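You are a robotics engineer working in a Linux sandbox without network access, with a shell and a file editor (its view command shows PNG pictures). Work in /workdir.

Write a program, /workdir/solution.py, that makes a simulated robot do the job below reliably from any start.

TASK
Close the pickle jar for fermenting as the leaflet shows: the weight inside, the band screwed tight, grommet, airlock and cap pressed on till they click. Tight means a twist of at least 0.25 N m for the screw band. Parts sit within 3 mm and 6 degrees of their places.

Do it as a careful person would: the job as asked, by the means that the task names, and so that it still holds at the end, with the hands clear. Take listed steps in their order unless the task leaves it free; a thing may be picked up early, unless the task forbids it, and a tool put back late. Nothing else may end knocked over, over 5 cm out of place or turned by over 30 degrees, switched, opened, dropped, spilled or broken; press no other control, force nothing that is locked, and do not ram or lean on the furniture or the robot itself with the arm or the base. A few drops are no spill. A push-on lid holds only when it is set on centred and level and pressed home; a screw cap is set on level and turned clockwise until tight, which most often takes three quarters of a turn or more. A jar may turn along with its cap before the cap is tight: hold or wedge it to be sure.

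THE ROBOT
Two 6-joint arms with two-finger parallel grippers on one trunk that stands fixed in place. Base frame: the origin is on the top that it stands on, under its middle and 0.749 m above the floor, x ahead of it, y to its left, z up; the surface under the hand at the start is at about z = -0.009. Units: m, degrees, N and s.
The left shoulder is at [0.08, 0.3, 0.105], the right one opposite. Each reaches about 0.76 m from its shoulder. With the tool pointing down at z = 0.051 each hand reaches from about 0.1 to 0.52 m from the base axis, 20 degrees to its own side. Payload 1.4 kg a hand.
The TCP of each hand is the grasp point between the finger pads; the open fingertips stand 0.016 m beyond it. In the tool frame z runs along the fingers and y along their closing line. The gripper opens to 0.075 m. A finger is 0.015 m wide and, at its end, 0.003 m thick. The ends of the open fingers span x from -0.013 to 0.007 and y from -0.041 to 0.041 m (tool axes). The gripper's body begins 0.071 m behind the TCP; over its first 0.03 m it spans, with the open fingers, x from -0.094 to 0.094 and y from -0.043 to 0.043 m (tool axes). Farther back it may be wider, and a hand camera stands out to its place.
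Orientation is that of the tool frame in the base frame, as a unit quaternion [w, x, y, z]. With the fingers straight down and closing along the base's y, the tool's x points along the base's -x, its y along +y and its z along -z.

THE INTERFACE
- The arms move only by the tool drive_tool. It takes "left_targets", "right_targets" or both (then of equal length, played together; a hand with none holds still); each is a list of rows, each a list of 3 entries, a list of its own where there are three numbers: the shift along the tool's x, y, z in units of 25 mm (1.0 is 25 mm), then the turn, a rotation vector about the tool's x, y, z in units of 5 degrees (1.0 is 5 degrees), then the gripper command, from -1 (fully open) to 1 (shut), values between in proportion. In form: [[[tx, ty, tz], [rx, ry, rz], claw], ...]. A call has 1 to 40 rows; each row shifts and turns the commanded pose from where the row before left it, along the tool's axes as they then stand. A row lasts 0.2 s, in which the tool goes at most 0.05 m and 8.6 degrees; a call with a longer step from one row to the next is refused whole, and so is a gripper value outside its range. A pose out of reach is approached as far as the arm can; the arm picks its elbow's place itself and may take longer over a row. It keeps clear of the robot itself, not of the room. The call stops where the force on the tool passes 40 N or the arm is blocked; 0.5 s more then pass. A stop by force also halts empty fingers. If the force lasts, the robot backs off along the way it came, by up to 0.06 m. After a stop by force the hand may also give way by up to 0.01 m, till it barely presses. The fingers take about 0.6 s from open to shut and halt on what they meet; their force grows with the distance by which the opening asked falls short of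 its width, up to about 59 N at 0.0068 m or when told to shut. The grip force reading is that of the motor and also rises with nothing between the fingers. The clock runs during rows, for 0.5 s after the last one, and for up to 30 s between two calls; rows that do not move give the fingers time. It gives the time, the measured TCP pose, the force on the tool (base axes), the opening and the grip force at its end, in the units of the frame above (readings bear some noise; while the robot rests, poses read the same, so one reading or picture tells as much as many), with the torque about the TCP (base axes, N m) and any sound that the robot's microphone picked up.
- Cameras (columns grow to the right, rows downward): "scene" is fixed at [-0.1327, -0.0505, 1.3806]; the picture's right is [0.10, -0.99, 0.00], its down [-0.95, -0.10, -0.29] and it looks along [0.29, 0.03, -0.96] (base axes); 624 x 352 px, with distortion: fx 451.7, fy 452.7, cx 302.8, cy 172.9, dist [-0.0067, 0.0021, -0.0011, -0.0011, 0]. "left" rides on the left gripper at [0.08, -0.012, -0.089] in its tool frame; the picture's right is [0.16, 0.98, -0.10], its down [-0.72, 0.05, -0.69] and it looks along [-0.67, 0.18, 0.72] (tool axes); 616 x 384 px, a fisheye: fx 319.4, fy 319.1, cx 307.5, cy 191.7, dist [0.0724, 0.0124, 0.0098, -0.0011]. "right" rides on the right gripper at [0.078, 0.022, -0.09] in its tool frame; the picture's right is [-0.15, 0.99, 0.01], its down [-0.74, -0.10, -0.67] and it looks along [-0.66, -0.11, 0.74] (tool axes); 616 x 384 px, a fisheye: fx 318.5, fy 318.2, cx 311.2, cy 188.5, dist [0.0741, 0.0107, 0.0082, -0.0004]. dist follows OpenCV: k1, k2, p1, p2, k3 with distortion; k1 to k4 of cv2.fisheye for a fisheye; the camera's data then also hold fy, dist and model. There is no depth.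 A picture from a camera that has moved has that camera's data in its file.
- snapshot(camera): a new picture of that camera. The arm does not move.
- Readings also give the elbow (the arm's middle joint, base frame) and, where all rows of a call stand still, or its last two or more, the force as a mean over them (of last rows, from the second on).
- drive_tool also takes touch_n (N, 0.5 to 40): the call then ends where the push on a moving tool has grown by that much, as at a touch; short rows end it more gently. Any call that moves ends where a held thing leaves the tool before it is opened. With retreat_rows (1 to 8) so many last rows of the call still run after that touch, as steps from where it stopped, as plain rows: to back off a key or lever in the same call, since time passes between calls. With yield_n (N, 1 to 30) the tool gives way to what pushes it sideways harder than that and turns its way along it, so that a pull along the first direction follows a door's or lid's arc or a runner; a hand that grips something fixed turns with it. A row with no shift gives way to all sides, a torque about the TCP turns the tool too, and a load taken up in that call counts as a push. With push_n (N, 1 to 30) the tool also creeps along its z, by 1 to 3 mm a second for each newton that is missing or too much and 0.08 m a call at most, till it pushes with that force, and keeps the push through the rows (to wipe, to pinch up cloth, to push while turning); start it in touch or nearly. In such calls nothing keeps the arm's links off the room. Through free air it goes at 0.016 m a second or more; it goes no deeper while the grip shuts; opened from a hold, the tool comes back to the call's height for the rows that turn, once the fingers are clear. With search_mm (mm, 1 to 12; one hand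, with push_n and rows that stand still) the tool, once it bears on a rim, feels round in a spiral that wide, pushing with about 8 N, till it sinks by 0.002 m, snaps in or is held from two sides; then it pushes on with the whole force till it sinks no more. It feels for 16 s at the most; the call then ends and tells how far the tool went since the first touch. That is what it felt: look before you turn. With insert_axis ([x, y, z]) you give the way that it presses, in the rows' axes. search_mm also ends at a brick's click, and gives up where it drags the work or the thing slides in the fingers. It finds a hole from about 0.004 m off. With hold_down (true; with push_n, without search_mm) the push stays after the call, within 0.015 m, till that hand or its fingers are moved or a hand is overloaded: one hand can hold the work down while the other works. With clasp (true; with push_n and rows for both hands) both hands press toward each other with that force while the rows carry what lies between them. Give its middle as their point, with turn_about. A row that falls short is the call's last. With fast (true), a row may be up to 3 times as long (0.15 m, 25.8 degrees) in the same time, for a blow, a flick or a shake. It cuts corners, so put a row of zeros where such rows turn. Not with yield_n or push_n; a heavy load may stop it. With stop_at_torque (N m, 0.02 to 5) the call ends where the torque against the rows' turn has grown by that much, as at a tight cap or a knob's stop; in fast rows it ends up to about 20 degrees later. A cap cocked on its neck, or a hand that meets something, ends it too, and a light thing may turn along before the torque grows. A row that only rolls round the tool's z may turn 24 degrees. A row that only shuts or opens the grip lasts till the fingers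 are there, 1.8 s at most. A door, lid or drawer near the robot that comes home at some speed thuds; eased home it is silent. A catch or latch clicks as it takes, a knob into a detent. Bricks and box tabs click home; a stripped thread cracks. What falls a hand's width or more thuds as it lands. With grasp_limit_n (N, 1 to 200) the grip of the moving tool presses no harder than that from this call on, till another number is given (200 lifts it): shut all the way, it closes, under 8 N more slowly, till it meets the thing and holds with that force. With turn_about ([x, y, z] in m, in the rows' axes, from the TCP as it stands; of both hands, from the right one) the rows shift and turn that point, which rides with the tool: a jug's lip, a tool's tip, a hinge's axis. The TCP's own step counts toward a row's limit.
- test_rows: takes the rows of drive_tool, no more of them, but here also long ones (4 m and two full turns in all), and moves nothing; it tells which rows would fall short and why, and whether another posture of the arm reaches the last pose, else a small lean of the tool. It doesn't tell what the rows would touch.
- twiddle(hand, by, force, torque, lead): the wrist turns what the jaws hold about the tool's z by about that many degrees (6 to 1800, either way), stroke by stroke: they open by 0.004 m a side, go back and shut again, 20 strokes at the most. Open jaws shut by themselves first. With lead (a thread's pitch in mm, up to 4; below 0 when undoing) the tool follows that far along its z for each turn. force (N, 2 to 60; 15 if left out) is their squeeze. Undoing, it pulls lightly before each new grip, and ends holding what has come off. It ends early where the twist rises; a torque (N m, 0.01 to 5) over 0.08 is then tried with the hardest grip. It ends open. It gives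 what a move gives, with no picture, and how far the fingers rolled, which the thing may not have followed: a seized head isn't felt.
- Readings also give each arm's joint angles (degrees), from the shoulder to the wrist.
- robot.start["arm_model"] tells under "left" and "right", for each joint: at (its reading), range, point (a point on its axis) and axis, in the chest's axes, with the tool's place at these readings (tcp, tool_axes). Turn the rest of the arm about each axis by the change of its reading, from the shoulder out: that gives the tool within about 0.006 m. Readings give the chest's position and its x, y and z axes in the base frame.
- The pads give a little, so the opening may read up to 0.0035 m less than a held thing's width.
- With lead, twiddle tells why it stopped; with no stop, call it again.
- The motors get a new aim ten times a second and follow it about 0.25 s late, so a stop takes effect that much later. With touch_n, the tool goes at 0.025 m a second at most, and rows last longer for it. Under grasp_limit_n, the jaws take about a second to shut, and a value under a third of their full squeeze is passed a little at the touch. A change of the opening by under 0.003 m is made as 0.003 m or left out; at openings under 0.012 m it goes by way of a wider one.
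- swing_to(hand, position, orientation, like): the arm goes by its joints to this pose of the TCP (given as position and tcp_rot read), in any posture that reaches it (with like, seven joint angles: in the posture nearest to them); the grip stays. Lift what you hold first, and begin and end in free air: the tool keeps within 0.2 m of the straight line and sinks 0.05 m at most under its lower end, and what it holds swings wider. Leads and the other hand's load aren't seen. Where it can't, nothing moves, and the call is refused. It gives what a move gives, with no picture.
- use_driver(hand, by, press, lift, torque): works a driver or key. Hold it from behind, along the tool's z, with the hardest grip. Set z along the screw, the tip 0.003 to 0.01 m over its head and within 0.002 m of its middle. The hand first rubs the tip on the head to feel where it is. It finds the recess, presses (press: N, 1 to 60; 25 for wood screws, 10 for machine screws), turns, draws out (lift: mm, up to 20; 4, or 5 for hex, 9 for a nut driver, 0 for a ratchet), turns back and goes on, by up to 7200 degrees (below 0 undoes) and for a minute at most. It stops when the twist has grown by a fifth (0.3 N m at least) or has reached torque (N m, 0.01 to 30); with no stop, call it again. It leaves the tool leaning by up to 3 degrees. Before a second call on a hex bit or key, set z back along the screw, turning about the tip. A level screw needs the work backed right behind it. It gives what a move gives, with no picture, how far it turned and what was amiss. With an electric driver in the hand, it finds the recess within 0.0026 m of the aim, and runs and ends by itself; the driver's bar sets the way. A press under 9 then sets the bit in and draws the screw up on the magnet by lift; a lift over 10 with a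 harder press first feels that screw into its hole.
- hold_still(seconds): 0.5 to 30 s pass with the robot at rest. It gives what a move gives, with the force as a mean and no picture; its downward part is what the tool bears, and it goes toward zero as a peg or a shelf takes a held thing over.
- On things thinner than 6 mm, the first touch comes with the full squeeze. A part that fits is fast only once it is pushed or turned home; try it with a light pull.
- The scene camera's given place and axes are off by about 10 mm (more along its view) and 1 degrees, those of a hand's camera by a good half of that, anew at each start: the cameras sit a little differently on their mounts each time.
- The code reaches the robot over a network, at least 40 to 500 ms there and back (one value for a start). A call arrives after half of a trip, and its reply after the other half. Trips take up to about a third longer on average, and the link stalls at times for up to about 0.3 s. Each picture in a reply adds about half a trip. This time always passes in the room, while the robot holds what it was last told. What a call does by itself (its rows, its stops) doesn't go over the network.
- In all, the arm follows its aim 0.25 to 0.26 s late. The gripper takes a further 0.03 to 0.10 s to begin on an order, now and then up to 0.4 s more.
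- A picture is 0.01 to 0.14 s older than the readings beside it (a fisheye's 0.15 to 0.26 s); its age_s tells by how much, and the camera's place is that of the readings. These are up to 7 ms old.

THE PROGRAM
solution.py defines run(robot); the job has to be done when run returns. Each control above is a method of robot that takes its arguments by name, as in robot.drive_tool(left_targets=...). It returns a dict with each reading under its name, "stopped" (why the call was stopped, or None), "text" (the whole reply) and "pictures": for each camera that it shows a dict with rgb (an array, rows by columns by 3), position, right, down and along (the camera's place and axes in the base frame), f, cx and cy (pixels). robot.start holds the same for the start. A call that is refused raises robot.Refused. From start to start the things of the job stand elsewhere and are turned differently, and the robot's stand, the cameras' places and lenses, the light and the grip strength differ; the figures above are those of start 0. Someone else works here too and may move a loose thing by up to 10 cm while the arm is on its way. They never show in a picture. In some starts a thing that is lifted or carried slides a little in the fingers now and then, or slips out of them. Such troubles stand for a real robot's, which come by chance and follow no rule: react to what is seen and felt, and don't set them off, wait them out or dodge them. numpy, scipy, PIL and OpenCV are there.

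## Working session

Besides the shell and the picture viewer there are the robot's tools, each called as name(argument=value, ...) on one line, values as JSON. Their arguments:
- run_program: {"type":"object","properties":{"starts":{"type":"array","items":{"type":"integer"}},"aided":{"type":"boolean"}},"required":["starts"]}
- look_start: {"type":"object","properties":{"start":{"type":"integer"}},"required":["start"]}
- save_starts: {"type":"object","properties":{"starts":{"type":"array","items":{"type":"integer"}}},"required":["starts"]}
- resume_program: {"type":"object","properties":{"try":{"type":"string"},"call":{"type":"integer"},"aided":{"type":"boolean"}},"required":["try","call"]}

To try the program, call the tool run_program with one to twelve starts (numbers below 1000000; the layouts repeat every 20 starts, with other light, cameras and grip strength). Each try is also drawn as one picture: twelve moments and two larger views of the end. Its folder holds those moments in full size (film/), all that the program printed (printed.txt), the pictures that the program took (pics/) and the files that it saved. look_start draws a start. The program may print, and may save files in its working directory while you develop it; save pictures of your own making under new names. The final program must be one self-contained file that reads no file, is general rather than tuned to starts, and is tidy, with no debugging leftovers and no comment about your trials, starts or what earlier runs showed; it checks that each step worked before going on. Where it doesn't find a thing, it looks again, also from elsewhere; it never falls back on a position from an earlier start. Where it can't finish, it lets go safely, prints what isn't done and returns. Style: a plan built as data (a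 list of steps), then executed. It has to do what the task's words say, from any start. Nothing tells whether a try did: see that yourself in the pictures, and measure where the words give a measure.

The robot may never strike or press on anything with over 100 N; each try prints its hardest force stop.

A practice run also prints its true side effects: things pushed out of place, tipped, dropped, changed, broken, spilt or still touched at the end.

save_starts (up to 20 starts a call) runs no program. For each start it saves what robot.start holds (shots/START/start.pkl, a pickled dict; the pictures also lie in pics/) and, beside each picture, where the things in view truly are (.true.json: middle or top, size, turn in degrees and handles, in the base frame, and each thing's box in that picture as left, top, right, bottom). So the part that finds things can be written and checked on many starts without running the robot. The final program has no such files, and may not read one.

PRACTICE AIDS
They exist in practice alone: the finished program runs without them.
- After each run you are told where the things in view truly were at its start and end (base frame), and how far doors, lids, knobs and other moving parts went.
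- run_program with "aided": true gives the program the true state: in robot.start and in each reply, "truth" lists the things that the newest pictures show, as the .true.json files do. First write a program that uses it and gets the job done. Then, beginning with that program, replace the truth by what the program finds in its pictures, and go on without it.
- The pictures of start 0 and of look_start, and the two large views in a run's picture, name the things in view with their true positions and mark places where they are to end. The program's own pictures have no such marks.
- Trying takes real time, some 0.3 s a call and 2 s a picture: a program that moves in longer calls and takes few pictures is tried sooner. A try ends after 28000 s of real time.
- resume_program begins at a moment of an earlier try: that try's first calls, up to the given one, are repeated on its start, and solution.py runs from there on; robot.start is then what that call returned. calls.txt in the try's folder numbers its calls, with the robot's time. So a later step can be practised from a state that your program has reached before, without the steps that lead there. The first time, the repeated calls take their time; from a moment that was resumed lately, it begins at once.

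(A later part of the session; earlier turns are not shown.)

```bash
cd /workdir && cat src/s8_job.py
```

```text
# ---------------------------------------------------------------- the skills of the job

THREAD_LEAD = 3.8 * MM / (2 * np.pi)
TIGHT = 0.33  # newton metres: the twist that is asked for, and a margin for the wrist's friction
PRESS = 30  # newtons


class Job(Handler):
    """The steps of closing the jar. Each one ends by checking its result, and raises a Setback if that is wrong."""

    def station_cost(self, spot):
        """How awkward the rest of the job is if the jar stands at a spot."""
        poses = self.world.poses
        jar, poses[JAR] = poses[JAR], upright(spot)
        grips = [self.fetch_cost(step.part, spot + step.clearance * UP)
                 for step in PLAN if step.part in poses and step.part is not JAR]
        poses[JAR] = jar
        return sum(grips) + 40 * self.spot_costs(JAR, spot, self.arms)

    def station_jar(self, _=None, leeway=1.6):
        """Sees to it that the jar stands level and clear of other things, where both arms can work on it."""
        if JAR not in self.world.poses:
            self.find(JAR)
        jar = self.world.poses[JAR]
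        spots = self.free_spots(JAR, self.arms, 8)
        here, *there = (self.station_cost(spot) for spot in [jar.place] + spots)
        if AIRLOCK not in self.world.fitted and (here > min(there) + leeway or angle_between(jar.axis, UP) > TIPPED):
            spot = spots[np.argmin(there)]
            arm = self.fetch(JAR, spot + 0.03 * UP)
            self.set_down(arm, spot)
            if not self.examine(arm, JAR):
                raise Setback('the jar does not stand level')
        self.place_jar(self.world.poses[JAR].at(JAR.shape.middle))

    def hemmed_in(self, step):
        """Tells whether a step's part lies on the table where it cannot be gripped."""
        poses = self.world.poses
        loose = step.part in poses and not self.world.on_jar(poses[step.part].place)
        return loose and self.fetch_cost(step.part, poses[JAR].at(step.clearance)) >= HOPELESS

    def place_jar(self, point):
        self.world.poses[JAR] = self.world.standing(point)

    def sight_seat(self, arm, reach):
        """Where a hand's own camera shows the jar's top to be, as measured from the held part, and how sure that is."""
        shape, view = self.world.seat_shape(), self.look(arm)
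        self.check_hold(arm, view)
        view = view.without(arm.held.to_world(arm.load.shape.hull))
        seat = sight(view, shape, [self.world.poses[JAR]], reach, 0.3 * DEG, shape.height)
        if seat.support < self.world.seat_proof():
            del self.world.poses[JAR]
            raise Setback('the jar is not where it was')
        return [(seat.at(shape.height), seat.doubt[:3, :3] + depth_doubt(view, arm.load.shape, arm.held.place))]

    def sight_gap(self, arm):
        """The same from the other hand's camera, which sees how far the part is from the first one."""
        part, shape, jar = arm.load, self.world.seat_shape(), self.world.poses[JAR]
        view, hand, held = self.look(self.other(arm)), hand_bodies(arm.tool, arm.width), arm.held
        seat = sight(view.without(*hand, held.to_world(part.shape.hull)), shape, [jar], 8 * MM, 0.3 * DEG, shape.height)
        view.eye = view.eye + jar.at(shape.height) - seat.at(shape.height)
        slides = along(spread(7, 1.5) * MM, unit(held.place - arm.model.camera_on(arm.tool).place))
        guesses = [held] + [held.shifted(slide) for slide in slides]
        seen = sight(view.without(*hand), part.shape, guesses, 3 * MM, 2 * part.grip.play, 0.0)
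        if seat.support < self.world.seat_proof() or seen.support < 0.8 * part.proof:
            return []
        return [(jar.at(shape.height) + held.place - seen.place, (seat.doubt + seen.doubt)[:3, :3])]

    def over_seat(self, arm, height):
        return self.holding_at(arm, upright(self.world.poses[JAR].at(arm.load.seat + height)))

    def present(self, step):
        """Fetches a step's part and holds it level and centred just over its seat. Returns the arm."""
        part, world = step.part, self.world
        if JAR not in world.poses or self.hemmed_in(step):
            self.station_jar(leeway=8)
        arm = self.fetch(part, world.poses[JAR].at(step.clearance))
        self.travel(arm, arm.model.joints(arm.within_reach(self.over_seat(arm, step.entry + 0.025))))
        self.place_jar(blend(self.sight_seat(arm, 0.015)))
        top = world.poses[JAR].at(world.seat_shape().height)
        sightings = [(top, scatter(UP, 1.5 * MM, 3 * MM))]
        arm.move(self.over_seat(arm, step.entry + 0.014))
        watched = self.watch(self.other(arm), world.poses[JAR].at(part.seat + step.entry), beside=arm)
        for _ in range(3):
            arm.settle(self.over_seat(arm, step.entry + 8 * MM), MM)
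            sightings += self.sight_seat(arm, 7 * MM) + (self.sight_gap(arm) if watched else [])
            self.place_jar(blend(sightings))
            if norm((arm.held.place - world.poses[JAR].place) * FLAT) < 1.5 * MM:
                break
        arm.hold = arm.held.shifted((top - blend(sightings)) * UP).seen_from(arm.tool)
        return arm

    def views_of_top(self, part):
        """Yields a view of a part's seat from each hand, with the jar's pose as that view shows it."""
        jar, height = self.world.poses[JAR], part.seat + part.shape.height
        whole = self.world.seat_shape(*[part] * (part is not FLOAT))
        for arm in sorted(self.arms, key=lambda each: norm(each.tool.place - jar.at(height))):
            if self.watch(arm, jar.at(height)):
                view = self.look(arm)
                yield view, sight(view, whole, [jar], 0.014, 0.3 * DEG, height)

    def inspect(self, part):
        """Tells by both hands' cameras whether a part sits in its place on the jar, and notes where it is."""
        world, jar = self.world, self.world.poses[JAR]
        layer, below = stack([part]), world.seat_shape()
        layer, below = (Turned(layer.sections + below.sections, shape.rims, shape.walls) for shape in (layer, below))
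        middle, gaps, tilts = part.seat + part.shape.middle, [], []
        for view, whole in self.views_of_top(part):
            guesses = [whole.turned(swing(UP, axis), whole.at(middle)) for axis in inclined((0, 7, 14), 45)]
            seen = sight(view, layer, guesses, 5 * MM, 3 * DEG, middle)
            seat = fit([view], below, upright(seen.at(middle) - middle * UP), 2 * MM, 0.4 * DEG, pivot=middle)
            if seen.support > 0.7 * part.proof and part.likeness([view], seen.shifted(part.seat * seen.axis)) > 0.1:
                gaps.append((seen.at(middle) - seat.at(middle), (seen.doubt + seat.doubt)[:3, :3]))
                tilts.append((np.cross(UP, seen.axis), seen.doubt[3:, 3:]))
        if not gaps:
            return False
        seated = upright(jar.at(part.seat))
        world.poses[part] = seated.turned(turn(blend(tilts)), jar.at(middle)).shifted(blend(gaps))
        return norm(blend(gaps)) < 3 * MM and norm(blend(tilts)) < (10 if part is WEIGHT else 4) * DEG

    def glimpse(self, part):
        """Tells whether a part shows through the mouth of what it was dropped into, without standing out of it."""
        shares = [[part.likeness([view], jar.shifted((part.seat + rise) * UP)) for rise in (0, 0.02)]
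                  for view, jar in self.views_of_top(part)]
        inside, above = np.max(shares + [[0, 0]], 0)
        return inside > 0.04 and above < 0.35

    def accept(self, part):
        self.world.poses.pop(part, None)
        self.world.fitted.append(part)

    def check_level(self, arm):
        """Makes sure that what the held part bears on has not tipped it in the fingers."""
        self.check_hold(arm, self.look(arm), proof=0.38)
        if angle_between(arm.held.axis, UP) > 12 * DEG:
            raise Setback(f'the {arm.load.name} has tipped in the fingers')

    def seek(self, arm, step, doubtful=False):
        """Lowers the held part into its seat; where it bears on the rim, tries the next likeliest place.

        If doubtful, only a rim that was felt counts, and not its expected height. Returns the pose that was aimed for.
        """
        centred, rim = self.over_seat(arm, step.release), step.entry - step.release
        offsets, snaps = grid(spread(6, 0.3), spread(3, 0.3), [0]) * MM, self.link.snaps
        odds = np.exp(-norm(offsets / [1.5 * MM, 0.7 * MM, 1]))
        offsets, heights, tried = offsets @ about(UP, -arm.bearing_to(centred.place)), [], []

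        def tap(offset):
            target, clear = centred.shifted(offset), max([rim, *heights]) + 3 * MM
            if heights:
                arm.move(arm.tool.shifted((clear - arm.height_over(target)) * UP))
            arm.settle(target.shifted(clear * UP), 0.5 * MM)
            heights.append(arm.lower(target, 5, MM))
            tried.append((arm.tool.place - centred.place) * FLAT)

        for _ in range(8 if doubtful else 14):
            tap(offsets[odds.argmax()])
            odds *= 1 - 0.95 * np.exp(-(norm(offsets - tried[-1]) / (1.1 * MM)) ** 4)
            sunk = max([-np.inf if doubtful else rim, *heights]) - 2.5 * MM
            if self.link.snaps == snaps and heights[-1] >= sunk > min(heights):
                tap(tried[np.argmin(heights)])
            if self.link.snaps > snaps or heights[-1] < sunk:
                if self.link.snaps == snaps:
                    self.check_level(arm)
                return centred.shifted(tried[-1])
        if doubtful:
            return self.seek(arm, step)
        raise Setback(f'the {step.part.name} does not go in')

    def lay_in(self, step):
        part, world = step.part, self.world
        if not (part in world.poses and world.on_jar(world.poses[part].place) and self.inspect(part)):
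            arm = self.present(step)
            self.let_go(arm, self.seek(arm, step))
            if not self.inspect(part):
                raise Setback(f'the {part.name} does not sit in its place')
        self.accept(part)

    def drop_in(self, step):
        part, world = step.part, self.world
        if not (part in world.poses and world.on_jar(world.poses[part].place) and self.glimpse(part)):
            arm = self.present(step)
            self.let_go(arm, self.seek(arm, step))
            if not self.glimpse(part):
                raise Setback(f'the {part.name} has not dropped into its place')
        self.accept(part)

    def press_in(self, step):
        """Presses a part on till it clicks, and again while that has shaken one of the push fits loose."""
        if step.part not in self.world.fitted:
            self.snap_on(step)
        for _ in range(3):
            if self.link.snaps - self.link.pops < step.clicks:
                self.press_again(step.part)
        if self.link.snaps - self.link.pops < step.clicks:
            raise Setback('a push fit has come loose')

    def snap_on(self, step):
        part, arm = step.part, self.present(step)
        snaps = self.link.snaps
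        for doubtful in (False, True):
            target = self.seek(arm, step, doubtful)
            if self.link.snaps > snaps or angle_between(target.axis, -UP) > STEEP:
                break
            arm.set_fingers(0.0, FIRM_GRIP)
            if self.link.snaps == snaps:
                arm.lower(target, PRESS, 0.016)
            if self.link.snaps > snaps:
                break
            arm.ease_off(target)
            self.check_level(arm)
        self.let_go(arm, target, pushing=part is not GROMMET)
        if self.link.snaps == snaps and part is not AIRLOCK:
            self.push_home(arm, part, target)
        if self.link.snaps == snaps:
            raise Setback(f'the {part.name} did not click')
        self.accept(part)

    def push_home(self, arm, part, target):
        """Presses with the fingertips on the top of a part that was let go at a pose."""
        top = target.shifted(self.world.poses[part].at(part.shape.height) - target.to_world(FINGERTIP))
        arm.move(top.shifted(0.016 * UP))
        arm.set_fingers(0.45 * part.grip.width)
        arm.settle(top.shifted(8 * MM * UP), MM)
        arm.lower(top, PRESS, 0.018)
        arm.move(arm.ease_off(top).shifted(0.025 * UP))

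    def press_again(self, part):
        """Grips the topmost part where it sits, and presses it down with all that is under it."""
        world = self.world
        world.fitted.remove(part)
        world.poses[part] = upright(world.poses[JAR].at(part.seat))
        try:
            arm = self.grasp(part, world.poses[part].place)
            if arm:
                target = arm.tool
                arm.set_fingers(0.0, FIRM_GRIP)
                arm.lower(target, PRESS, 0.016)
                self.let_go(arm, target, pushing=part is not GROMMET)
        finally:
            self.accept(part)

    def screw_on(self, step):
        arm = self.present(step)
        grip = self.seek(arm, step)
        self.park(self.other(arm))
        self.twist(arm, grip, -20 * DEG, 6)
        tight, strokes = False, 0
        while not tight and strokes < 14:
            grip, sweep = self.regrip_band(arm, grip, -1)
            strokes += 1
            if self.twist(arm, grip, sweep + 10 * DEG, 22, stop_at_torque=TIGHT) or arm.moment[2] > 0.7 * TIGHT:
                self.twist(arm, arm.ease_off(self.as_turned(arm, grip)), -10 * DEG, 27)
                tight = arm.moment[2] > TIGHT
        self.let_go(arm, self.as_turned(arm, grip))
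        self.place_jar(self.world.poses[BAND].place)
        if tight and self.inspect(BAND):
            return self.accept(BAND)
        self.park(self.other(arm))
        self.travel(arm, arm.model.joints(arm.within_reach(grip.shifted(0.03 * UP))))
        for _ in range(min(strokes, 7) + 1):
            grip, sweep = self.regrip_band(arm, grip, 1)
            self.twist(arm, grip, sweep, 27 if tight else 8)
            tight = False
        self.let_go(arm, self.as_turned(arm, grip))
        raise Setback('the band did not screw down tight and level')

    def as_turned(self, arm, grip):
        """A grip on the band, turned about the band's axis as far as the hand has got."""
        angle = bearing(arm.tool.axes[:, 1]) - bearing(grip.axes[:, 1])
        return grip.turned(about(UP, angle), grip.to_world(PINCH))

    def regrip_band(self, arm, grip, sense):
        """Takes the band anew, for as long a turn as the arm can make in a sense. Returns that grip and turn."""
        if arm.load:
            arm.ease_off(self.as_turned(arm, grip))
            self.world.poses[BAND], arm.load = upright(arm.held.place), None
        arm.set_fingers(FULL_OPENING)
        view, felt = self.look(arm), self.world.poses[BAND]
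        seen = sight(view, BAND.shape, [felt], 6 * MM, 2 * DEG, BAND.grip.height)
        if seen.support < BAND.proof:
            raise Setback('the band is not where it was')
        centre = blend([(seen.at(BAND.grip.height), seen.doubt[:3, :3]), (felt.at(BAND.grip.height), np.eye(3) * 2e-6)])
        yaws = sense * spread(60, 5) * DEG
        pitch = min([angle_between(grip.axis, -UP), *self.pitch_costs(arm, BAND, centre)[0]])
        axes = hand_axes(arm.bearing_to(centre) + yaws, pitch)
        tools = Pose(centre - apply(axes, PINCH), axes)
        room = self.room(arm, arm.model.joints(tools), FULL_OPENING, [JAR, BAND])
        usable = (arm.slack(tools) > 4 * DEG) & (room > 5 * MM)
        stretch = max(np.split(np.arange(len(yaws)), np.flatnonzero(~usable)), key=len)[1:]
        if len(stretch) < 6:
            raise Setback('there is no room to turn the band')
        arm.settle(tools[stretch[0]], MM)
        arm.set_fingers(0.0, BAND.grip.force)
        del self.world.poses[BAND]
        arm.load, arm.hold = BAND, upright(centre - BAND.grip.height * UP).seen_from(tools[stretch[0]])
        return tools[stretch[0]], yaws[stretch[-1]] - yaws[stretch[0]]

    def twist(self, arm, grip, angle, push, **options):
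        """Turns the held band, pressing the jar down so that it cannot turn along. Tells whether that was stopped."""
        depth, centre = 0.0, grip.to_world(PINCH)
        while arm.force[2] < push and depth < 0.03:
            depth += np.clip((push + 2 - arm.force[2]) / 3000, 1.5 * MM, 6 * MM)
            arm.move(grip.shifted(-depth * UP), push=min(push, 2000 * depth))
        aims = [arm.command(grip.turned(about(UP, each), centre).shifted((THREAD_LEAD * each - depth) * UP), push)
                for each in stepped(0, angle, int(abs(angle) / (3 * DEG)) + 1)]
        return arm.drive(aims + aims[-1:] * 2, **options)

    def recover(self):
        """Draws both hands back from whatever they were doing, and notes where a lost part will have landed."""
        for arm in self.arms:
            part, arm.dropped = arm.dropped, None
            if part and self.world.on_jar(arm.held.place):
                self.world.poses[part] = upright(self.world.poses[JAR].at(part.seat + 4 * MM))
            with suppress(Setback):
                if not arm.load and arm.opening < arm.width - 2 * MM:
                    arm.set_fingers(arm.width + 0.012)
                if self.world and self.room(arm, arm.joints[None]) < 0.01:
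                    arm.move(arm.tool.shifted(0.035 * UP))

    def withdraw(self):
        """Sets down whatever is still held, if need be right where it is, and takes both hands clear."""
        for put_away, arm in product((self.set_down, self.set_down, self.leave), self.arms):
            try:
                if arm.load:
                    put_away(arm)
                self.park(arm)
            except Setback:
                self.recover()


# ---------------------------------------------------------------- the plan

@dataclass(frozen=True)
class Step:
    """entry and release are heights over the part's seat: where it clears what it goes into, and where it is let go.

    clicks is how many push fits have to be home at the end of the step.
    """
    words: str
    skill: object
    part: Part = None
    entry: float = 0.0
    release: float = 0.0
    clicks: int = 0

    @property
    def clearance(self):
        """How high over the jar's foot the hand must be able to hold the part's foot."""
        return self.part.seat + self.entry + 6 * MM


ATTEMPTS = 8
PLAN = [
    Step('look over the table', Job.survey),
    Step('stand the jar where both hands reach it', Job.station_jar, JAR),
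    Step('lay the weight into the jar', Job.lay_in, WEIGHT, entry=0.026),
    Step('lay the sealing ring on the rim', Job.lay_in, RING, entry=0.005, release=0.001),
    Step('lay the lid on the ring', Job.lay_in, LID, entry=0.006, release=0.001),
    Step('screw the band tight', Job.screw_on, BAND, entry=0.018, release=0.007),
    Step('press the grommet into the lid', Job.press_in, GROMMET, entry=0.006, clicks=1),
    Step('press the airlock into the grommet', Job.press_in, AIRLOCK, entry=0.013, clicks=2),
    Step('put the float into the airlock', Job.drop_in, FLOAT, entry=0.035, release=0.023),
    Step('press the cap on the airlock', Job.press_in, CAP, entry=0.009, clicks=3),
]


def carry_out(job, step):
    for _ in range(ATTEMPTS):
        try:
            step.skill(job, step)
            return True
        except (Setback, LookupError, ValueError) as setback:
            print(f'Setback: {setback}.')
            job.recover()
    return False


def run(robot):
    job, steps = Job(robot), list(PLAN)
    while steps and carry_out(job, steps[0]):
        steps.pop(0)
    job.withdraw()
    print('Not done: ' + '; '.join(step.words for step in steps) if steps else 'The jar is closed.')
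```

```bash
cd /workdir && cat src/s2_vision.py
```

```text
# ---------------------------------------------------------------- pictures

def blurred(image, sigma):
    return cv2.GaussianBlur(np.asarray(image, np.float32), (0, 0), sigma)


def sample(image, pixels, mode=cv2.INTER_LINEAR):
    """Values of an image at fractional pixels, zero outside it."""
    flat = np.asarray(pixels, np.float32).reshape(-1, 2)
    padded = np.vstack([flat, np.zeros((1024 - len(flat) % 1024, 2), np.float32)]).reshape(-1, 1024, 2)
    values = cv2.remap(image, padded, None, mode).reshape((-1,) + image.shape[2:])
    return values[:len(flat)].reshape(np.shape(pixels)[:-1] + image.shape[2:])


def grain_of(image):
    """Edge direction as a doubled angle, near unit length on edges of any contrast."""
    smooth = blurred(image, 0.55)
    gx = cv2.Sobel(smooth, cv2.CV_32F, 1, 0, scale=1 / 8)
    gy = cv2.Sobel(smooth, cv2.CV_32F, 0, 1, scale=1 / 8)
    energy = dot(gx, gx) + dot(gy, gy)
    level = cv2.dilate(energy, np.ones((3, 3))) + 4 * np.median(energy) + 2
    return np.dstack([dot(gx, gx) - dot(gy, gy), 2 * dot(gx, gy)]) / level[..., None]


def oddness_of(image):
    """How much each pixel differs from what lies far round it, from 0 to 1."""
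    return np.tanh(norm(image - cv2.medianBlur(image.astype(np.uint8), 41)) / 15)


class View:
    """A picture with its lens and the best known pose of its camera."""

    def __init__(self, picture, source=None):
        self.image = blurred(picture['rgb'], 0.6)
        self.given = Pose(np.array(picture['position'], float),
                          squared_up(np.array([picture['right'], picture['down'], picture['along']]).T))
        self.source, self.arms = source, []
        self.place()
        self.focus = np.array([picture['f'], picture.get('fy', picture['f'])])
        self.centre = np.array([picture['cx'], picture['cy']])
        self.bend = np.array(picture.get('dist', np.zeros(5)), float)
        self.fisheye = picture.get('model') == 'fisheye'
        self.clear = np.zeros(self.image.shape[:2], np.float32)
        self.clear[3:-3, 3:-3] = 1
        red, green, blue = levels = np.moveaxis(np.log(blurred(self.image, 0.6) + 8), -1, 0)
        self.tones = np.dstack([red - green, blue - green, levels.max(0)])
        self.warmth = blurred(red - blue, 1.0)
        self.grain = grain_of(self.image)
        self.soft_grain = blurred(self.grain, 1.5)

    def place(self):
        camera = self.source.camera(self.given) if self.source else self.given
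        self.eye, self.axes = camera.place, camera.axes

    def project(self, points):
        x, y, z = np.moveaxis((points - self.eye) @ self.axes, -1, 0)
        k = self.bend
        if self.fisheye:
            radius = np.hypot(x, y) + 1e-12
            angle = np.arctan2(radius, z)
            s = np.minimum(angle ** 2, 2.5)
            scale = angle * (1 + s * (k[0] + s * (k[1] + s * (k[2] + s * k[3])))) / radius
            return np.stack([x * scale, y * scale], -1) * self.focus + self.centre
        x, y = np.clip([x, y] / np.maximum(z, MM), -2, 2)
        s = x * x + y * y
        scale = 1 + s * (k[0] + s * (k[1] + s * k[4])) + 2 * k[2] * y + 2 * k[3] * x
        return np.stack([x * scale + k[3] * s, y * scale + k[2] * s], -1) * self.focus + self.centre

    def pixel_size(self, point):
        return norm(point - self.eye) / self.focus[0]

    def sees(self, points):
        return sample(self.clear, self.project(points))

    def without(self, *bodies):
        """This view with what convex bodies take up of it masked; each body is given by its corners."""
        view = copy(self)
        view.clear = self.clear.copy()
        share = np.linspace(0, 1, 7)[:, None, None, None]
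        for corners in bodies:
            points = (corners[:, None] * share + corners * (1 - share)).reshape(-1, 3)
            points = points[unit(points - self.eye) @ self.axes[:, 2] > 0.2]
            if len(points):
                hull = cv2.convexHull(self.project(points).round().astype(np.int32))
                cv2.fillConvexPoly(view.clear, hull, 0)
                cv2.polylines(view.clear, [hull], True, 0, 4)
        return view

    def likeness(self, pixels, colour):
        """How well the picture at these pixels lies within a range of colours, from 0 to 1."""
        tones = sample(self.tones, pixels) - self.source.cast
        low, high = np.array(colour).T
        return np.clip(0.5 + np.minimum(tones - low, high - tones) / [0.05, 0.08, 0.15], 0, 1).prod(-1)

    def trace(self, points, tangents):
        """Pixels and picture normals of edge points."""
        pixels = self.project(points)
        return pixels, unit(self.project(points + 1e-4 * tangents) - pixels)[..., ::-1] * [-1, 1]

    def agreement(self, pixels, normals, soft=False):
        """How well the picture's edges agree with the given ones, from -1 to 1 for each point."""
        x, y = np.moveaxis(normals, -1, 0)
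        grain = sample(self.soft_grain if soft else self.grain, pixels)
        return (grain[..., 0] * (x * x - y * y) + grain[..., 1] * 2 * x * y) * sample(self.clear, pixels)

    def nearest_edges(self, pixels, normals, reach):
        """Offsets along the normals to the likeliest edges within reach pixels, and their weights."""
        steps = np.arange(-reach - 1.5, reach + 1.6, 0.5)
        lines = pixels[:, None] + steps[:, None] * normals[:, None]
        sideways = along([-1.5, 0, 1.5], np.ones(2))[:, None, None] * normals[:, None, ::-1] * [-1, 1]
        profile = sample(self.image, lines + sideways, cv2.INTER_CUBIC).mean(0)
        slope, steps = norm(profile[:, 2:] - profile[:, :-2]), steps[2:-2]
        middle = slope[:, 1:-1]
        peaks = (middle >= slope[:, :-2]) & (middle > slope[:, 2:]) & (sample(self.clear, lines[:, 2:-2]) > 0.9)
        merit = peaks * middle / (middle + 10) * np.exp(-(steps / reach) ** 2)
        rows, best = np.arange(len(pixels)), merit.argmax(1)
        before, top, after = (slope[rows, best + i] for i in range(3))
        offsets = steps[best] + 0.25 * np.clip((before - after) / np.minimum(before - 2 * top + after, -1e-6), -1, 1)
        return offsets, (merit[rows, best] > 0) * top ** 2 / (top ** 2 + 25)


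# ---------------------------------------------------------------- fitting shapes to pictures

@dataclass
class Pose:
    """Where a body is, how sure that is, and how well the pictures bear it out."""
    place: np.ndarray
    axes: np.ndarray
    support: float = 0.0
    doubt: np.ndarray = None

    @property
    def axis(self):
        return self.axes[..., 2]

    def at(self, height):
        return self.place + along(height, self.axis)

    def to_world(self, points):
        return self.place + points @ self.axes.T

    def to_own(self, points):
        return (points - self.place) @ self.axes

    def carrying(self, other):
        return Pose(self.to_world(other.place), self.axes @ other.axes, other.support)

    def seen_from(self, other):
        return Pose(other.to_own(self.place), other.axes.T @ self.axes, self.support)

    def shifted(self, shift):
        return Pose(self.place + shift, self.axes, self.support)

    def turned(self, rotation, centre):
        return Pose(centre + apply(rotation, self.place - centre), rotation @ self.axes, self.support)

    def __getitem__(self, index):
        """One or several out of an array of poses."""
        return Pose(self.place[index], self.axes[index])


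def upright(place):
    return Pose(place, np.eye(3))


class Wire:
    """A rigid set of straight edges."""

    def __init__(self, segments, gap):
        points, tangents = [], []
        for a, b in np.asarray(segments):
            share = np.linspace(0, 1, int(norm(b - a) / gap) + 2)[1:-1, None]
            points.append(a + share * (b - a))
            tangents.append(unit(b - a) + 0 * share)
        self.points, self.tangents = np.vstack(points), np.vstack(tangents)

    def edges(self, view, pose):
        return pose.to_world(self.points), self.tangents @ pose.axes.T


class Turned:
    """A body of revolution. Its sections, rims and walls are made of (radius, height) pairs."""

    def __init__(self, sections, rims, walls):
        self.sections, self.rims, self.walls = sections, rims, walls
        corners = np.vstack([*sections, rims, *walls])
        self.radius, self.height = corners.max(0)
        self.middle = (corners[:, 1].min() + self.height) / 2
        self.toppling = np.arctan2(corners[corners[:, 1] < corners[:, 1].min() + MM, 0].max(), self.middle)
        self.solid = np.zeros((2000, 450), np.uint8)
        for section in sections:
            cv2.fillPoly(self.solid, [np.round(section * 1e4 + [0, 10]).astype(np.int32)], 1)
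        self.solid = cv2.erode(self.solid, np.ones((5, 5), np.uint8))
        outer = corners[cv2.convexHull(np.vstack([corners, corners * [-1, 1]]).astype(np.float32),
                                       returnPoints=False).ravel() % len(corners)]
        self.hull = np.vstack([radius * heading(np.arange(16) * np.pi / 8) + height * UP
                               for radius, height in np.unique(outer, axis=0)])
        inner = np.argwhere(self.solid)
        heights, radii = (inner[np.linspace(0, len(inner) - 1, 60).astype(int)] - [10, 0]).T * 1e-4
        self.core = along(radii, heading(np.arange(60) * 2.4)) + along(heights, UP)

    @classmethod
    def from_millimetres(cls, section, rims, walls):
        return cls([np.array(section) * MM], np.array(rims) * MM, np.reshape(walls, (-1, 2, 2)) * MM)

    def distance(self, points):
        """Signed distance to the cylinders that enclose the body's pieces."""
        across = np.stack([norm(points[..., :2]), points[..., 2]], -1)
        bounds = [(piece[:, 1].min(), *piece.max(0)) for piece in [*self.sections, *self.walls]]
        return np.min([box_distance(across - [0, (low + high) / 2], [radius, (high - low) / 2])
                       for low, radius, high in bounds], 0)

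    def hidden(self, points, eye):
        way = points[:, None] + unit(eye - points)[:, None] * np.arange(0.5, 70, 0.8)[:, None] * MM
        rows = np.clip(way[..., 2] * 1e4 + 10.5, 0, 1999).astype(int)
        columns = np.minimum(np.hypot(way[..., 0], way[..., 1]) * 1e4 + 0.5, 449).astype(int)
        return self.solid[rows, columns].any(1)

    def edges(self, view, pose):
        """Points and tangents, a few pixels apart, on the rims and outlines that the view can see."""
        eye = pose.to_own(view.eye)
        step = 3 * min(view.pixel_size(pose.at(np.array([0, self.height]))))
        points, tangents = [], []
        for radius, height in self.rims:
            angles = np.linspace(0, 2 * np.pi, int(np.clip(2 * np.pi * radius / step, 8, 150)), endpoint=False)
            points.append(radius * heading(angles) + height * UP)
            tangents.append(heading(angles + np.pi / 2))
        for (r0, z0), (r1, z1) in self.walls:
            grazing = (r0 + (r1 - r0) * (eye[2] - z0) / (z1 - z0)) / (norm(eye * FLAT) + 1e-9)
            count = max(1, int(np.hypot(r1 - r0, z1 - z0) / step))
            share = (np.arange(count) + 0.5)[:, None] / count
            for side in (1, -1) if abs(grazing) < 1 else ():
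                out = heading(bearing(eye) + side * np.arccos(grazing))
                run = (r1 - r0) * out + (z1 - z0) * UP
                points.append(r0 * out + z0 * UP + share * run)
                tangents.append(unit(run) + 0 * share)
        points, tangents = np.vstack(points), np.vstack(tangents)
        shown = ~self.hidden(points, eye)
        return pose.to_world(points[shown]), tangents[shown] @ pose.axes.T


def tally(view, shape, pose):
    """For each edge point of a shape: how well a view shows it, how well it could, its weight and its direction.

    Points that fall on the same pixels share one weight.
    """
    pixels, normals = view.trace(*shape.edges(view, pose))
    weights = 1 / np.maximum(0, 1 - cdist(pixels, pixels) / 3).sum(1)
    return (weights * view.agreement(pixels, normals), weights * sample(view.clear, pixels), weights,
            np.exp(2j * bearing(normals)))


def support(views, shape, pose):
    """The share of a shape's unhidden edges that the pictures show, less what one direction alone adds."""
    found, shown, weights, directions = zip(*(tally(view, shape, pose) for view in views))
    total = 1 + sum(max(s.sum(), 0.3 * w.sum()) for s, w in zip(shown, weights))
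    share = sum(map(np.sum, found)) / total
    return share - sum(abs((f - share * s) @ d) for f, s, d in zip(found, shown, directions)) / total


def extent(views, shape, pose):
    """How many of a shape's edge points the pictures could show."""
    return sum(tally(view, shape, pose)[1].sum() for view in views)


def evidence(views, shape, pose):
    """How many of the pictures' edge points a shape explains, less a share of those that it expects."""
    return sum(tally(view, shape, pose)[0].sum() for view in views) - 0.35 * extent(views, shape, pose)


def hollowness(views, shape, pose):
    """How much more unevenly lit than a plain face a shape's foot is; views count by how squarely they face it."""
    circles = pose.to_world(along([[0.3], [0.5], [0.7], [0.85]], shape.radius * heading(np.arange(24) * np.pi / 12)))
    return sum((sample(view.tones, view.project(circles))[..., 2].std() - 0.17) * max(0, -unit(pose.to_own(view.eye))[2])
               for view in views if view.sees(circles).min() > 0.9)


def fit(views, shape, guess, shift=0.01, tilt=4 * DEG, reaches=(4, 3, 2, 2, 2), pivot=0.0):
    """Pulls a shape onto the edges in the pictures.

    It may stray from the guess by about shift and tilt (one number, or one for each of its own
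    axes), turning about the point at height pivot on its axis.
    """
    own = np.kron(np.eye(2), guess.axes)
    prior = own @ np.diag(np.r_[np.ones(3) * shift, np.ones(3) * tilt] ** -2.0) @ own.T
    pose = guess
    for reach in reaches:
        centre = pose.at(pivot)
        stiffness = prior.copy()
        pull = prior @ np.r_[guess.at(pivot) - centre, turn_vector(guess.axes @ pose.axes.T)]
        for view in views:
            points, tangents = shape.edges(view, pose)
            pixels, normals = view.trace(points, tangents)
            offsets, weights = view.nearest_edges(pixels, normals, reach)
            weights = weights / (1 + (offsets / (0.3 * reach)) ** 2)
            slide = dot(view.project(points + 1e-5 * np.eye(3)[:, None]) - pixels, normals).T / 1e-5
            rates = np.hstack([slide, np.cross(points - centre, slide)])
            stiffness += rates.T @ (rates * weights[:, None])
            pull += rates.T @ (weights * offsets)
        step = np.linalg.solve(stiffness, pull)
        axes = turn(step[3:]) @ pose.axes
        pose = Pose(centre + step[:3] - pivot * axes[:, 2], axes)
    return Pose(pose.place, pose.axes, support(views, shape, pose), np.linalg.inv(stiffness))


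def best_shifts(views, shape, pose, shifts, count=3):
    """The few distinct shifts of a pose at which its edges agree best with the pictures."""
    scores, total, marks = np.zeros(len(shifts)), 1, []
    for view in views:
        points, tangents = (values[::2 + len(values) // 300] for values in shape.edges(view, pose))
        normals = view.trace(points, tangents)[1]
        scores += view.agreement(view.project(points + shifts[:, None]), normals, soft=True).sum(1)
        total += len(points)
        marks.append(view.project(pose.place + shifts))
    marks, found = np.hstack(marks), []
    while len(found) < count and scores.max() > -np.inf:
        best = scores.argmax()
        found.append(Pose(pose.place + shifts[best], pose.axes, scores[best] / total))
        scores[norm(marks - marks[best]) < 4] = -np.inf
    return found


def best_of(poses):
    return max(poses, key=lambda pose: pose.support)


def scatter(direction, lengthwise, across=0.0):
    """The covariance of an error that has one size along a direction and another across it."""
    return across ** 2 * np.eye(3) + (lengthwise ** 2 - across ** 2) * np.outer(direction, direction)


def depth_doubt(view, shape, point):
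    """The covariance of a place that is judged by how large a shape looks in one view."""
    return scatter(unit(point - view.eye), 0.25 * MM * norm(point - view.eye) / shape.radius) + scatter(UP, MM, 0.1 * MM)


def sight(view, shape, guesses, reach, tilt, pivot):
    """The best fit of a shape in one view, within reach of the guesses, of which the first is the likeliest."""
    centre = guesses[0].at(pivot)
    ray, step = centre - view.eye, max(1.5 * view.pixel_size(centre), reach / 15)
    steps, depths = spread(reach, step), spread(reach, step * norm(ray) / shape.radius)
    shifts = grid(steps, steps, depths) @ frame(unit(ray)).T
    starts = [start for guess in guesses for start in best_shifts([view], shape, guess, shifts, 2)]
    first, *others = (fit([view], shape, start, 3 * MM, tilt, (3, 2, 2, 2), pivot)
                      for start in guesses[:1] + sorted(starts, key=lambda pose: -pose.support)[:3])
    seen = max([first] + others, key=lambda pose: pose.support * (1 if pose is first else 0.9)
               - min(0.06, angle_between(pose.axis, guesses[0].axis)))
    seen.doubt[:3, :3] += depth_doubt(view, shape, centre)
    return seen


def blend(estimates):
    """The likeliest vector, given (vector, covariance) pairs."""
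    weights = [np.linalg.inv(covariance) for _, covariance in estimates]
    return np.linalg.solve(sum(weights), sum(weight @ vector for weight, (vector, _) in zip(weights, estimates)))


# A finger in the tool's axes, in millimetres, with y counted outward from its pad.
FINGER_OUTLINE = np.array([(-49.0, 2.17, -32.0), (-7.36, -0.09, 15.26), (5.84, 0.59, 17.3),
                           (5.4, 3.17, 14.9), (5.62, 7.64, -11.28), (5.73, 22.98, -48.3)]) * MM
FINGER_SECTIONS = np.array([[(x, y, z) for x in (front, back) for y in (0, thick)] for z, front, back, thick in (
    (16, -7.5, 6, 3), (-11, -31, 7, 7.7), (-49, -64, 9, 24), (-66, -70, 13, 28))]) * MM


def on_finger(points, side, opening):
    return points * [1, side, 1] + side * opening / 2 * LEFT


def camera_mount(view, tool, opening):
    """Where a hand's camera truly sits in the tool's axes, from the outline of the fingers in a view."""
    outlines = [on_finger(FINGER_OUTLINE, side, opening)[::-side] for side in (1, -1)]
    fingers = Wire([pair for line in outlines for pair in zip(line, line[1:])], 3 * MM)
    points, tangents = fingers.edges(view, tool)
    normals = view.trace(points, tangents)[1]
    shade = np.log(blurred(view.image.max(2), 1.2) + 10)
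    shifts = grid(spread(13, 0.8), spread(13, 0.8), spread(20, 2.5)) @ view.axes.T * MM
    pixels = view.project(points + shifts[:, None])
    contrast = np.tanh(3 * (sample(shade, pixels + 2.5 * normals) - sample(shade, pixels - 2.5 * normals)))
    scores = (contrast + view.agreement(pixels, normals, soft=True)).mean(1)
    seen = fit([view], fingers, Pose(tool.place + shifts[scores.argmax()], tool.axes), 4 * MM, 0.6 * DEG)
    return Pose(view.eye, view.axes, seen.support).seen_from(seen)
```

```bash
cd /workdir && cat src/s4_world.py
```

```text
# ---------------------------------------------------------------- the things of the job

# In the tool's axes: the middle of the fingers' ends, and their lowest corner when the hand is pitched.
PINCH, FINGERTIP = np.array([(0, 0, 11), (6, 0, 17)]) * MM
PINCH_HEIGHT = 7.5 * MM


@dataclass(frozen=True)
class Grip:
    """How a part is held. tip is the fingertips' height over its foot, offset their distance from its axis."""
    tip: float
    width: float
    opening: float
    force: float
    offset: float = 0.0

    @property
    def height(self):
        return self.tip + PINCH_HEIGHT

    @property
    def play(self):
        """How far the part is likely to tilt across and about the fingers' closing line, and about its axis."""
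        return np.array([3 if self.offset else 0.4, 0.7, 0.1]) * DEG


@dataclass(eq=False)
class Part:
    """A part: colour is its range of redness, blueness and lightness; it can lie at the inclinations rests."""
    name: str
    shape: Turned
    colour: list
    rests: tuple
    grip: Grip
    seat: float = 0.0
    proof: float = 0.3

    def likeness(self, views, pose):
        """The share of the part that shows its colour in the views, if it is at a pose. Undersides may be darker."""
        colour = self.colour - np.outer(UP, [0.6, 0]) * (pose.axis[2] < -0.5)
        core = [view.project(pose.to_world(self.shape.core)) for view in views]
        shown = np.array([sample(view.clear, pixels) for view, pixels in zip(views, core)])
        alike = np.array([view.likeness(pixels, colour) for view, pixels in zip(views, core)])
        return (shown * alike).sum() / (shown.sum() + 1)


JAR = Part('jar', Turned.from_millimetres(
    [(0, 0), (39, 0), (39, 82), (22, 100), (0, 100)], [(22.5, 100), (42.2, 82), (42, 1.5)],
    [(27.2, 108, 27.2, 124), (42, 8, 42.3, 82), (39, 82, 22.5, 100), (42.2, 82, 26, 106), (39.1, 8, 39.1, 82)]),
    [(-0.15, 0.12), (-0.9, -0.24), (-0.9, 0.4)], (0,), Grip(0.106, 0.054, 0.075, 200), proof=0.13)
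WEIGHT = Part('glass weight', Turned.from_millimetres(
    [(0, 0), (21.3, 0), (21.3, 10), (7, 10), (7, 23), (0, 23)], [(21.3, 10), (21.1, 0.4), (6.9, 23.2), (7, 10.5)],
    [(21.4, 0, 21.4, 10), (7, 10, 7, 23)]),
    [(-0.32, -0.09), (-0.2, 0.06), (-0.6, 0.4)], (0, 138), Grip(0.013, 0.014, 0.034, 30), seat=0.098, proof=0.14)
RING = Part('sealing ring', Turned.from_millimetres(
    [(20.1, 0), (23, 0), (23, 5), (27.1, 5), (27.1, 8), (20.1, 8)],
    [(27.1, 8), (20.1, 8), (27.1, 5), (20.1, 0), (23, 0)], [(27.1, 5, 27.1, 8)]),
    [(0.25, 1.5), (-1.1, 0.5), (-0.7, 0.7)], (0, 180), Grip(0.0035, 0.007, 0.024, 20, 0.0236), seat=0.119)
LID = Part('vented lid', Turned.from_millimetres(
    [(6.9, 6), (16.5, 6), (16.5, 0), (19.2, 0), (19.2, 6), (27.1, 6), (27.1, 9), (6.9, 9)],
    [(27.1, 9), (6.9, 9), (27.1, 6), (6.9, 6), (19.2, 0), (16.5, 0)], [(27.1, 6, 27.1, 9)]),
    [(-0.18, 0.08), (-0.08, 0.28), (-0.15, 1.2)], (0, 180), Grip(0.005, 0.054, 0.074, 25), seat=0.121)
BAND = Part('screw band', Turned.from_millimetres(
    [(28, 0), (30.7, 0), (30.4, 20), (22.1, 20), (22.1, 17.5), (28, 17.5)],
    [(30.3, 20), (22.1, 20), (22.1, 17.5), (30.7, 0), (28, 0)], [(30.8, 0, 30.8, 20)]),
    [(0.03, 0.55), (-2.8, -0.3), (-0.9, 0.7)], (0, 90, 180), Grip(0.007, 0.061, 0.075, 200), seat=0.112)
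GROMMET = Part('grommet', Turned.from_millimetres(
    [(4.5, 0), (6.1, 0), (6.1, 6), (10.6, 6), (10.6, 14), (4.5, 14)],
    [(10.6, 14), (10.6, 6.3), (6.1, 0), (4.5, 14), (4.5, 0)], [(10.6, 6, 10.6, 14), (6.1, 0, 6.1, 6)]),
    [(-0.2, 0.2), (-0.25, 0.3), (-3.0, -0.6)], (0, 52, 90, 180), Grip(0.0085, 0.022, 0.042, 12), seat=0.124, proof=0.22)
AIRLOCK = Part('airlock', Turned.from_millimetres(
    [(0, 13.5), (15, 13.5), (15.6, 59), (13.8, 59), (13.8, 58), (0, 58)],
    [(16, 59), (13, 58.6), (16, 13.3), (4.2, 0)], [(16, 13, 16, 59), (4.2, 0, 4.2, 13)]),
    [(-0.11, 0.05), (-0.06, 0.2), (-0.55, 0.3)], (0, 90, 180), Grip(0.028, 0.032, 0.054, 40), seat=0.125, proof=0.14)
FLOAT = Part('airlock float', Turned.from_millimetres(
    [(0, 27), (7.5, 27), (7.5, 0), (10.4, 0), (10.4, 30), (0, 30)], [(10.4, 30), (10.3, 0), (7.5, 0)],
    [(10.3, 0, 10.4, 30)]),
    [(-2.2, -0.12), (0.18, 1.4), (-1.5, 0.6)], (0, 90, 180), Grip(0.022, 0.021, 0.042, 15), seat=0.149, proof=0.2)
CAP = Part('airlock cap', Turned.from_millimetres(
    [(0, 9), (16.5, 9), (16.5, 0), (19.3, 0), (19.3, 12), (0, 12)], [(19.3, 12), (19.1, 0), (16.5, 0), (16.5, 9)],
    [(19.2, 0, 19.3, 12)]),
    [(0.3, 3.0), (-1.8, 1.6), (-0.9, 0.7)], (0, 90, 180), Grip(0.004, 0.039, 0.060, 30), seat=0.175)
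PARTS = [JAR, BAND, LID, RING, CAP, FLOAT, WEIGHT, GROMMET, AIRLOCK]

SOCKET, SOCKET_SIZE = np.array([0.12, 0.05, 0.0]), np.array([0.016, 0.016, 0.017])
LEAFLET_FACE = np.array([(-0.21, 0, 0.004), (0.21, 0, 0.004), (0.21, 0.149, 0.267), (-0.21, 0.149, 0.267)])
LEAFLET_BOX, LEAFLET_NORMAL = np.array([0.21, 0.097, 0.267]), np.array([0, -0.866, 0.5])
# The robot's fixed pieces as boxes (middle, half size): the plate under each arm, and the camera's mast.
FOOT_PLATE = np.array([0.04, 0.104, 0.021])
MAST = np.array([[(0, 0, 0), (0.056, 0.033, 0.045)], [(0, 0, 0), (0.033, 0.056, 0.045)],
                 [(0, 0, 0), (0.042, 0.038, 0.1)], [(-0.013, 0, 0.12), (0.026, 0.018, 0.02)],
                 [(-0.031, 0, 0.17), (0.03, 0.018, 0.03)], [(-0.097, 0, 0.35), (0.074, 0.018, 0.15)]])


def stack(parts):
    """One body made of parts in their places on the jar."""
    return Turned([section + [0, part.seat] for part in parts for section in part.shape.sections],
                  np.vstack([part.shape.rims + [0, part.seat] for part in parts]),
                  np.vstack([part.shape.walls + [0, part.seat] for part in parts]))


def spot_leaflet(views, board):
    """The pose of the leaflet, which stands on the table behind the board."""
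    face = Wire(list(zip(LEAFLET_FACE, np.roll(LEAFLET_FACE, 1, 0))), 0.02)
    places = board.to_world(grid(spread(0.45, 0.008), np.arange(0.12, 0.35, 0.008), [0])) * FLAT
    views = [copy(view) for view in views]
    for view in views:
        width = 0.006 / view.pixel_size(view.eye * FLAT)
        view.soft_grain = blurred(view.grain, width) - blurred(view.grain, 3 * width)
    found = [pose for axes in about(UP, spread(14, 2) * DEG) @ board.axes
             for pose in best_shifts(views, face, Pose((board.place - BOARD_SIZE) * UP, axes), places, 2)]
    return best_of(fit(views, face, pose, [0.02, 0.02, MM], [1e-3, 1e-3, 3 * DEG], (8, 5, 3, 2))
                   for pose in sorted(found, key=lambda pose: -pose.support)[:8])


class World:
    """What is known of the table: board, leaflet, where the parts are and which of them are on the jar."""

    def __init__(self, views, arms):
        self.board = calibrate(views, spot_board(views))
        self.fixtures = [(arm.model.stand.to_world(arm.model.linkage.base), FOOT_PLATE) for arm in arms] + list(MAST)
        for view in views:
            anchor(view, self.board)
        balance_colours(views, self.board)
        self.table = self.board.place[2] - BOARD_SIZE[2]
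        self.leaflet = spot_leaflet(views, self.board)
        self.poses, self.fitted = {}, []

    def note(self, part, pose, strictness=1.0):
        """Keeps a pose of a part if the pictures bear it out, and tells whether they do."""
        if pose.support > strictness * part.proof:
            self.poses[part] = pose
        return self.poses.get(part) is pose

    def beyond_board(self, points):
        return box_distance(self.board.to_own(points)[..., :2], BOARD_SIZE[:2] / 2)

    def odds(self, points):
        """How likely it is that a part has strayed as far from the board as these points, from 0 to 1."""
        return 1 / (1 + (np.maximum(0, self.beyond_board(points)) / 0.2) ** 3)

    def ground(self, points):
        return self.table + BOARD_SIZE[2] * (self.beyond_board(points) < 0)

    def shape(self, part):
        """The shape of a part; the jar's includes what has been fitted to it."""
        return stack([JAR] + self.fitted) if part is JAR else part.shape

    def seat_shape(self, *added):
        """What shows best where the next part has to go: the parts that close the jar, or else the jar."""
        parts = self.fitted + list(added)
        if len(parts) > 1:
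            return stack(parts[1:])
        return Turned(stack([JAR] + parts).sections, JAR.shape.rims, JAR.shape.walls)

    def seat_proof(self):
        return 0.25 if RING in self.fitted else JAR.proof

    def on_jar(self, point):
        if JAR not in self.poses:
            return False
        offset = point - self.poses[JAR].place
        return norm(offset * FLAT) < 0.035 and offset[2] > 0.08

    def room(self, points, radii, ignore=(), low=False):
        """The least gap between sets of spheres and the things on the table. Those that are low may skim the ground."""
        on_board, on_leaflet = self.board.to_own(points), self.leaflet.to_own(points)
        heights = np.array([on_board[..., 2], points[..., 2] - self.table]) - radii
        over_board, over_table = np.where(low, 3 * (heights + 2 * MM), heights)
        ground = np.minimum(over_table, np.maximum(over_board, self.beyond_board(points) - radii - 2 * MM))
        leaflet = np.maximum(box_distance(on_leaflet - LEAFLET_BOX * LEFT, LEAFLET_BOX), on_leaflet @ LEAFLET_NORMAL)
        neighbours = np.maximum(WORK_AREA[1, 1] - abs(points[..., 1]), points[..., 2] - LEAFLET_BOX[2])
        wall = 2 * LEAFLET_BOX[1] - on_leaflet[..., 1]
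        gaps = [leaflet - 8 * MM, neighbours, wall - 0.015, box_distance(on_board - SOCKET, SOCKET_SIZE)]
        gaps += [box_distance(points - middle, half) for middle, half in self.fixtures]
        gaps += [self.shape(part).distance(pose.to_own(points)) for part, pose in self.poses.items()
                 if part not in ignore]
        return np.minimum(np.min(gaps, 0) - radii, ground).min(-1)

    def standing(self, point):
        """The pose of what stands upright on the ground under a point."""
        return upright(point * FLAT + self.ground(point) * UP)

    def resting(self, shape, spot, axis):
        """The pose of a shape that is lowered on to the ground with its middle over a spot."""
        pose = Pose(spot - shape.middle * axis, frame(axis))
        hull = pose.to_world(shape.hull)
        hull = np.vstack([hull, (hull + np.roll(hull, 4, 0)) / 2, (hull + np.roll(hull, 6, 0)) / 2])
        return Pose(pose.place + (self.ground(hull) - hull[:, 2]).max() * UP, pose.axes)

    def ways_to_rest(self, part, spot):
        """Poses in which a part could lie with its middle near a spot, the upright one first."""
        if part is AIRLOCK and norm(self.board.to_own(spot)[:2] - SOCKET[:2]) < 0.015:
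            return [upright(self.board.to_world(SOCKET) + 4 * MM * UP)]
        if part is not JAR and self.on_jar(spot):
            return [Pose(spot - part.shape.middle * axis, frame(axis)) for axis in inclined((0, 8, 17, 30), 30)]
        axes = inclined(part.rests, 15)
        if abs(self.beyond_board(spot)) < part.shape.radius + 5 * MM:
            out = unit(self.beyond_board(spot + MM * np.eye(3)) - self.beyond_board(spot))
            tipped = about(np.cross(UP, out), np.arange(0, 60, 8) * DEG)
            axes = np.vstack([axes] + [tipped @ axis for axis in axes if abs(axis[2]) > 0.99])
        return [self.standing(spot)] + [self.resting(part.shape, spot, axis) for axis in axes[1:]]

    def charted(self, views, chart, height, measure):
        """A map of what measure makes of each view's pixels, for the points at a height over the ground."""
        points = chart.points + along(blurred(self.ground(chart.points), 3) + height, UP)
        total, weight = 0, 0.3
        for view in views:
            shown = view.sees(points) * np.minimum(1, MM / view.pixel_size(points))
            total, weight = total + along(shown, np.atleast_3d(measure(view, view.project(points)))), weight + shown
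        return along(1 / weight, total)

    def likely_spots(self, views, part):
        """Places where a part was, and where the views show a patch of its colour and size, or its top rim."""
        chart, shape = Chart(2 * MM), part.shape
        offsets = chart.offsets(shape.radius + 0.014)
        reach, (rim_radius, rim_height) = norm(offsets), shape.rims[0]
        inside = (reach < shape.radius) & (reach > shape.sections[0][:, 0].min() - 3 * MM)
        outside = (reach > shape.radius + 4 * MM) & (reach < shape.radius + 0.014)
        rim, doubled = abs(reach - rim_radius) < 2 * MM, np.pi - 2 * bearing(offsets)

        def alike(view, pixels):
            return view.likeness(pixels, part.colour)

        def alike_and_odd(view, pixels):
            return alike(view, pixels) * oddness_of(sample(view.image, pixels))

        low = min(rim_height, 0.015)
        colour = self.charted(views, chart, rim_height if part in (JAR, AIRLOCK) else low, alike)
        grain = self.charted(views, chart, rim_height, lambda view, pixels: grain_of(sample(view.image, pixels)))
        patch = filtered(colour, inside / inside.sum())
        circle = sum(filtered(grain[..., i], rim * wave(doubled)) for i, wave in enumerate((np.cos, np.sin)))
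        maps = [circle * patch, patch - filtered(colour, outside / outside.sum()), circle]
        maps += [filtered(self.charted(views, chart, low, alike_and_odd), inside)] if part is not JAR else []
        spots = [self.board.to_world(SOCKET) * FLAT] if part is AIRLOCK else []
        spots += [self.poses[part].at(shape.middle) * FLAT] if part in self.poses else []
        for scores in maps:
            spots += [spot for spot, _ in chart.peaks(scores * self.odds(chart.points), 2, 2 * shape.radius)
                      if all(norm(spot - other) > 6 * MM for other in spots)]
        return spots

    def match(self, views, part, guesses, reach, benefit=0.0):
        """The best fit of a part near any of the guesses, of which the first is the likeliest.

        Its support counts both edges and colour; benefit is the share of it that a wrong colour leaves.
        """
        shape, middle = self.shape(part), guesses[0].at(part.shape.middle)
        views = [view for view in views if view.sees(guesses[0].to_world(shape.core)).mean() > 0.4]
        views = sorted(views, key=lambda view: view.pixel_size(middle))[:5]
        if not views:
            return Pose(guesses[0].place, guesses[0].axes)
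        steps = spread(reach, max(reach / 9, 2 * views[0].pixel_size(middle)))
        shifts = grid(steps, steps, [-3 * MM, 0, 3 * MM])
        first, *others = (best_shifts(views, shape, guess, shifts, 1)[0] for guess in guesses)
        wide = round(np.clip(2 * MM / views[0].pixel_size(middle), 3, 5))
        found = [fit(views, shape, first, [2 * MM, 2 * MM, MM], 3 * DEG, (3, 2, 2), shape.middle)]
        found += [fit(views, shape, start, 3 * MM, 7 * DEG, (wide, wide - 1, 2, 2, 2), shape.middle)
                  for start in sorted(others, key=lambda pose: -pose.support)[:6]]
        for pose in found:
            pose.support *= min(1, benefit + 1.5 * part.likeness(views, pose))
            pose.support *= 1 if pose is found[0] else 0.8 + 0.12 * max(0, pose.axis[2])
        return max(found, key=lambda pose: pose.support * extent(views, shape, pose) ** 0.5)

    def right_way_round(self, views, part, pose, expected):
        """A pose or its end-for-end twin, whichever explains the views better; in doubt, that with the expected axis."""
        if part in (JAR, WEIGHT) or self.on_jar(pose.place) or part is AIRLOCK and pose.axis[2] > 0.7:
            return pose
        shape = part.shape
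        twin = pose.turned(about(pose.axes[:, 0], np.pi), pose.at(shape.walls[0, :, 1].mean()))
        twin = fit(views, shape, twin, 3 * MM, 3 * DEG, (3, 2, 2), shape.middle)
        twin.support = pose.support

        def merit(each):
            shade = hollowness(views, shape, each) if part in (FLOAT, CAP) else 0
            hover = abs(self.resting(shape, each.at(shape.middle), each.axis).place - each.place)[2]
            return evidence(views, shape, each) + 120 * shade - 50 * shape.radius * hover / MM + each.axis @ expected

        return max(pose, twin, key=merit)

    def search(self, views, part):
        """The best match of a part anywhere on the table that other things do not hide."""
        others = [pose.to_world(self.shape(other).hull) for other, pose in self.poses.items() if other is not part]
        views = [view.without(*others) for view in views]
        fixed = [self.leaflet.to_world(LEAFLET_FACE)] + [middle + half * CUBE for middle, half in self.fixtures]
        open_views = [view.without(*fixed, *view.arms) for view in views]
        pose = max((self.match(views, part, self.ways_to_rest(part, spot), 0.012)
                    for spot in self.likely_spots(open_views, part)), key=lambda each: each.support * self.odds(each.place))
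        pose = best_of([pose, self.match(views, part, self.ways_to_rest(part, pose.at(part.shape.middle) * FLAT), 6 * MM)])
        return self.right_way_round(views, part, pose, 3 * UP)
```

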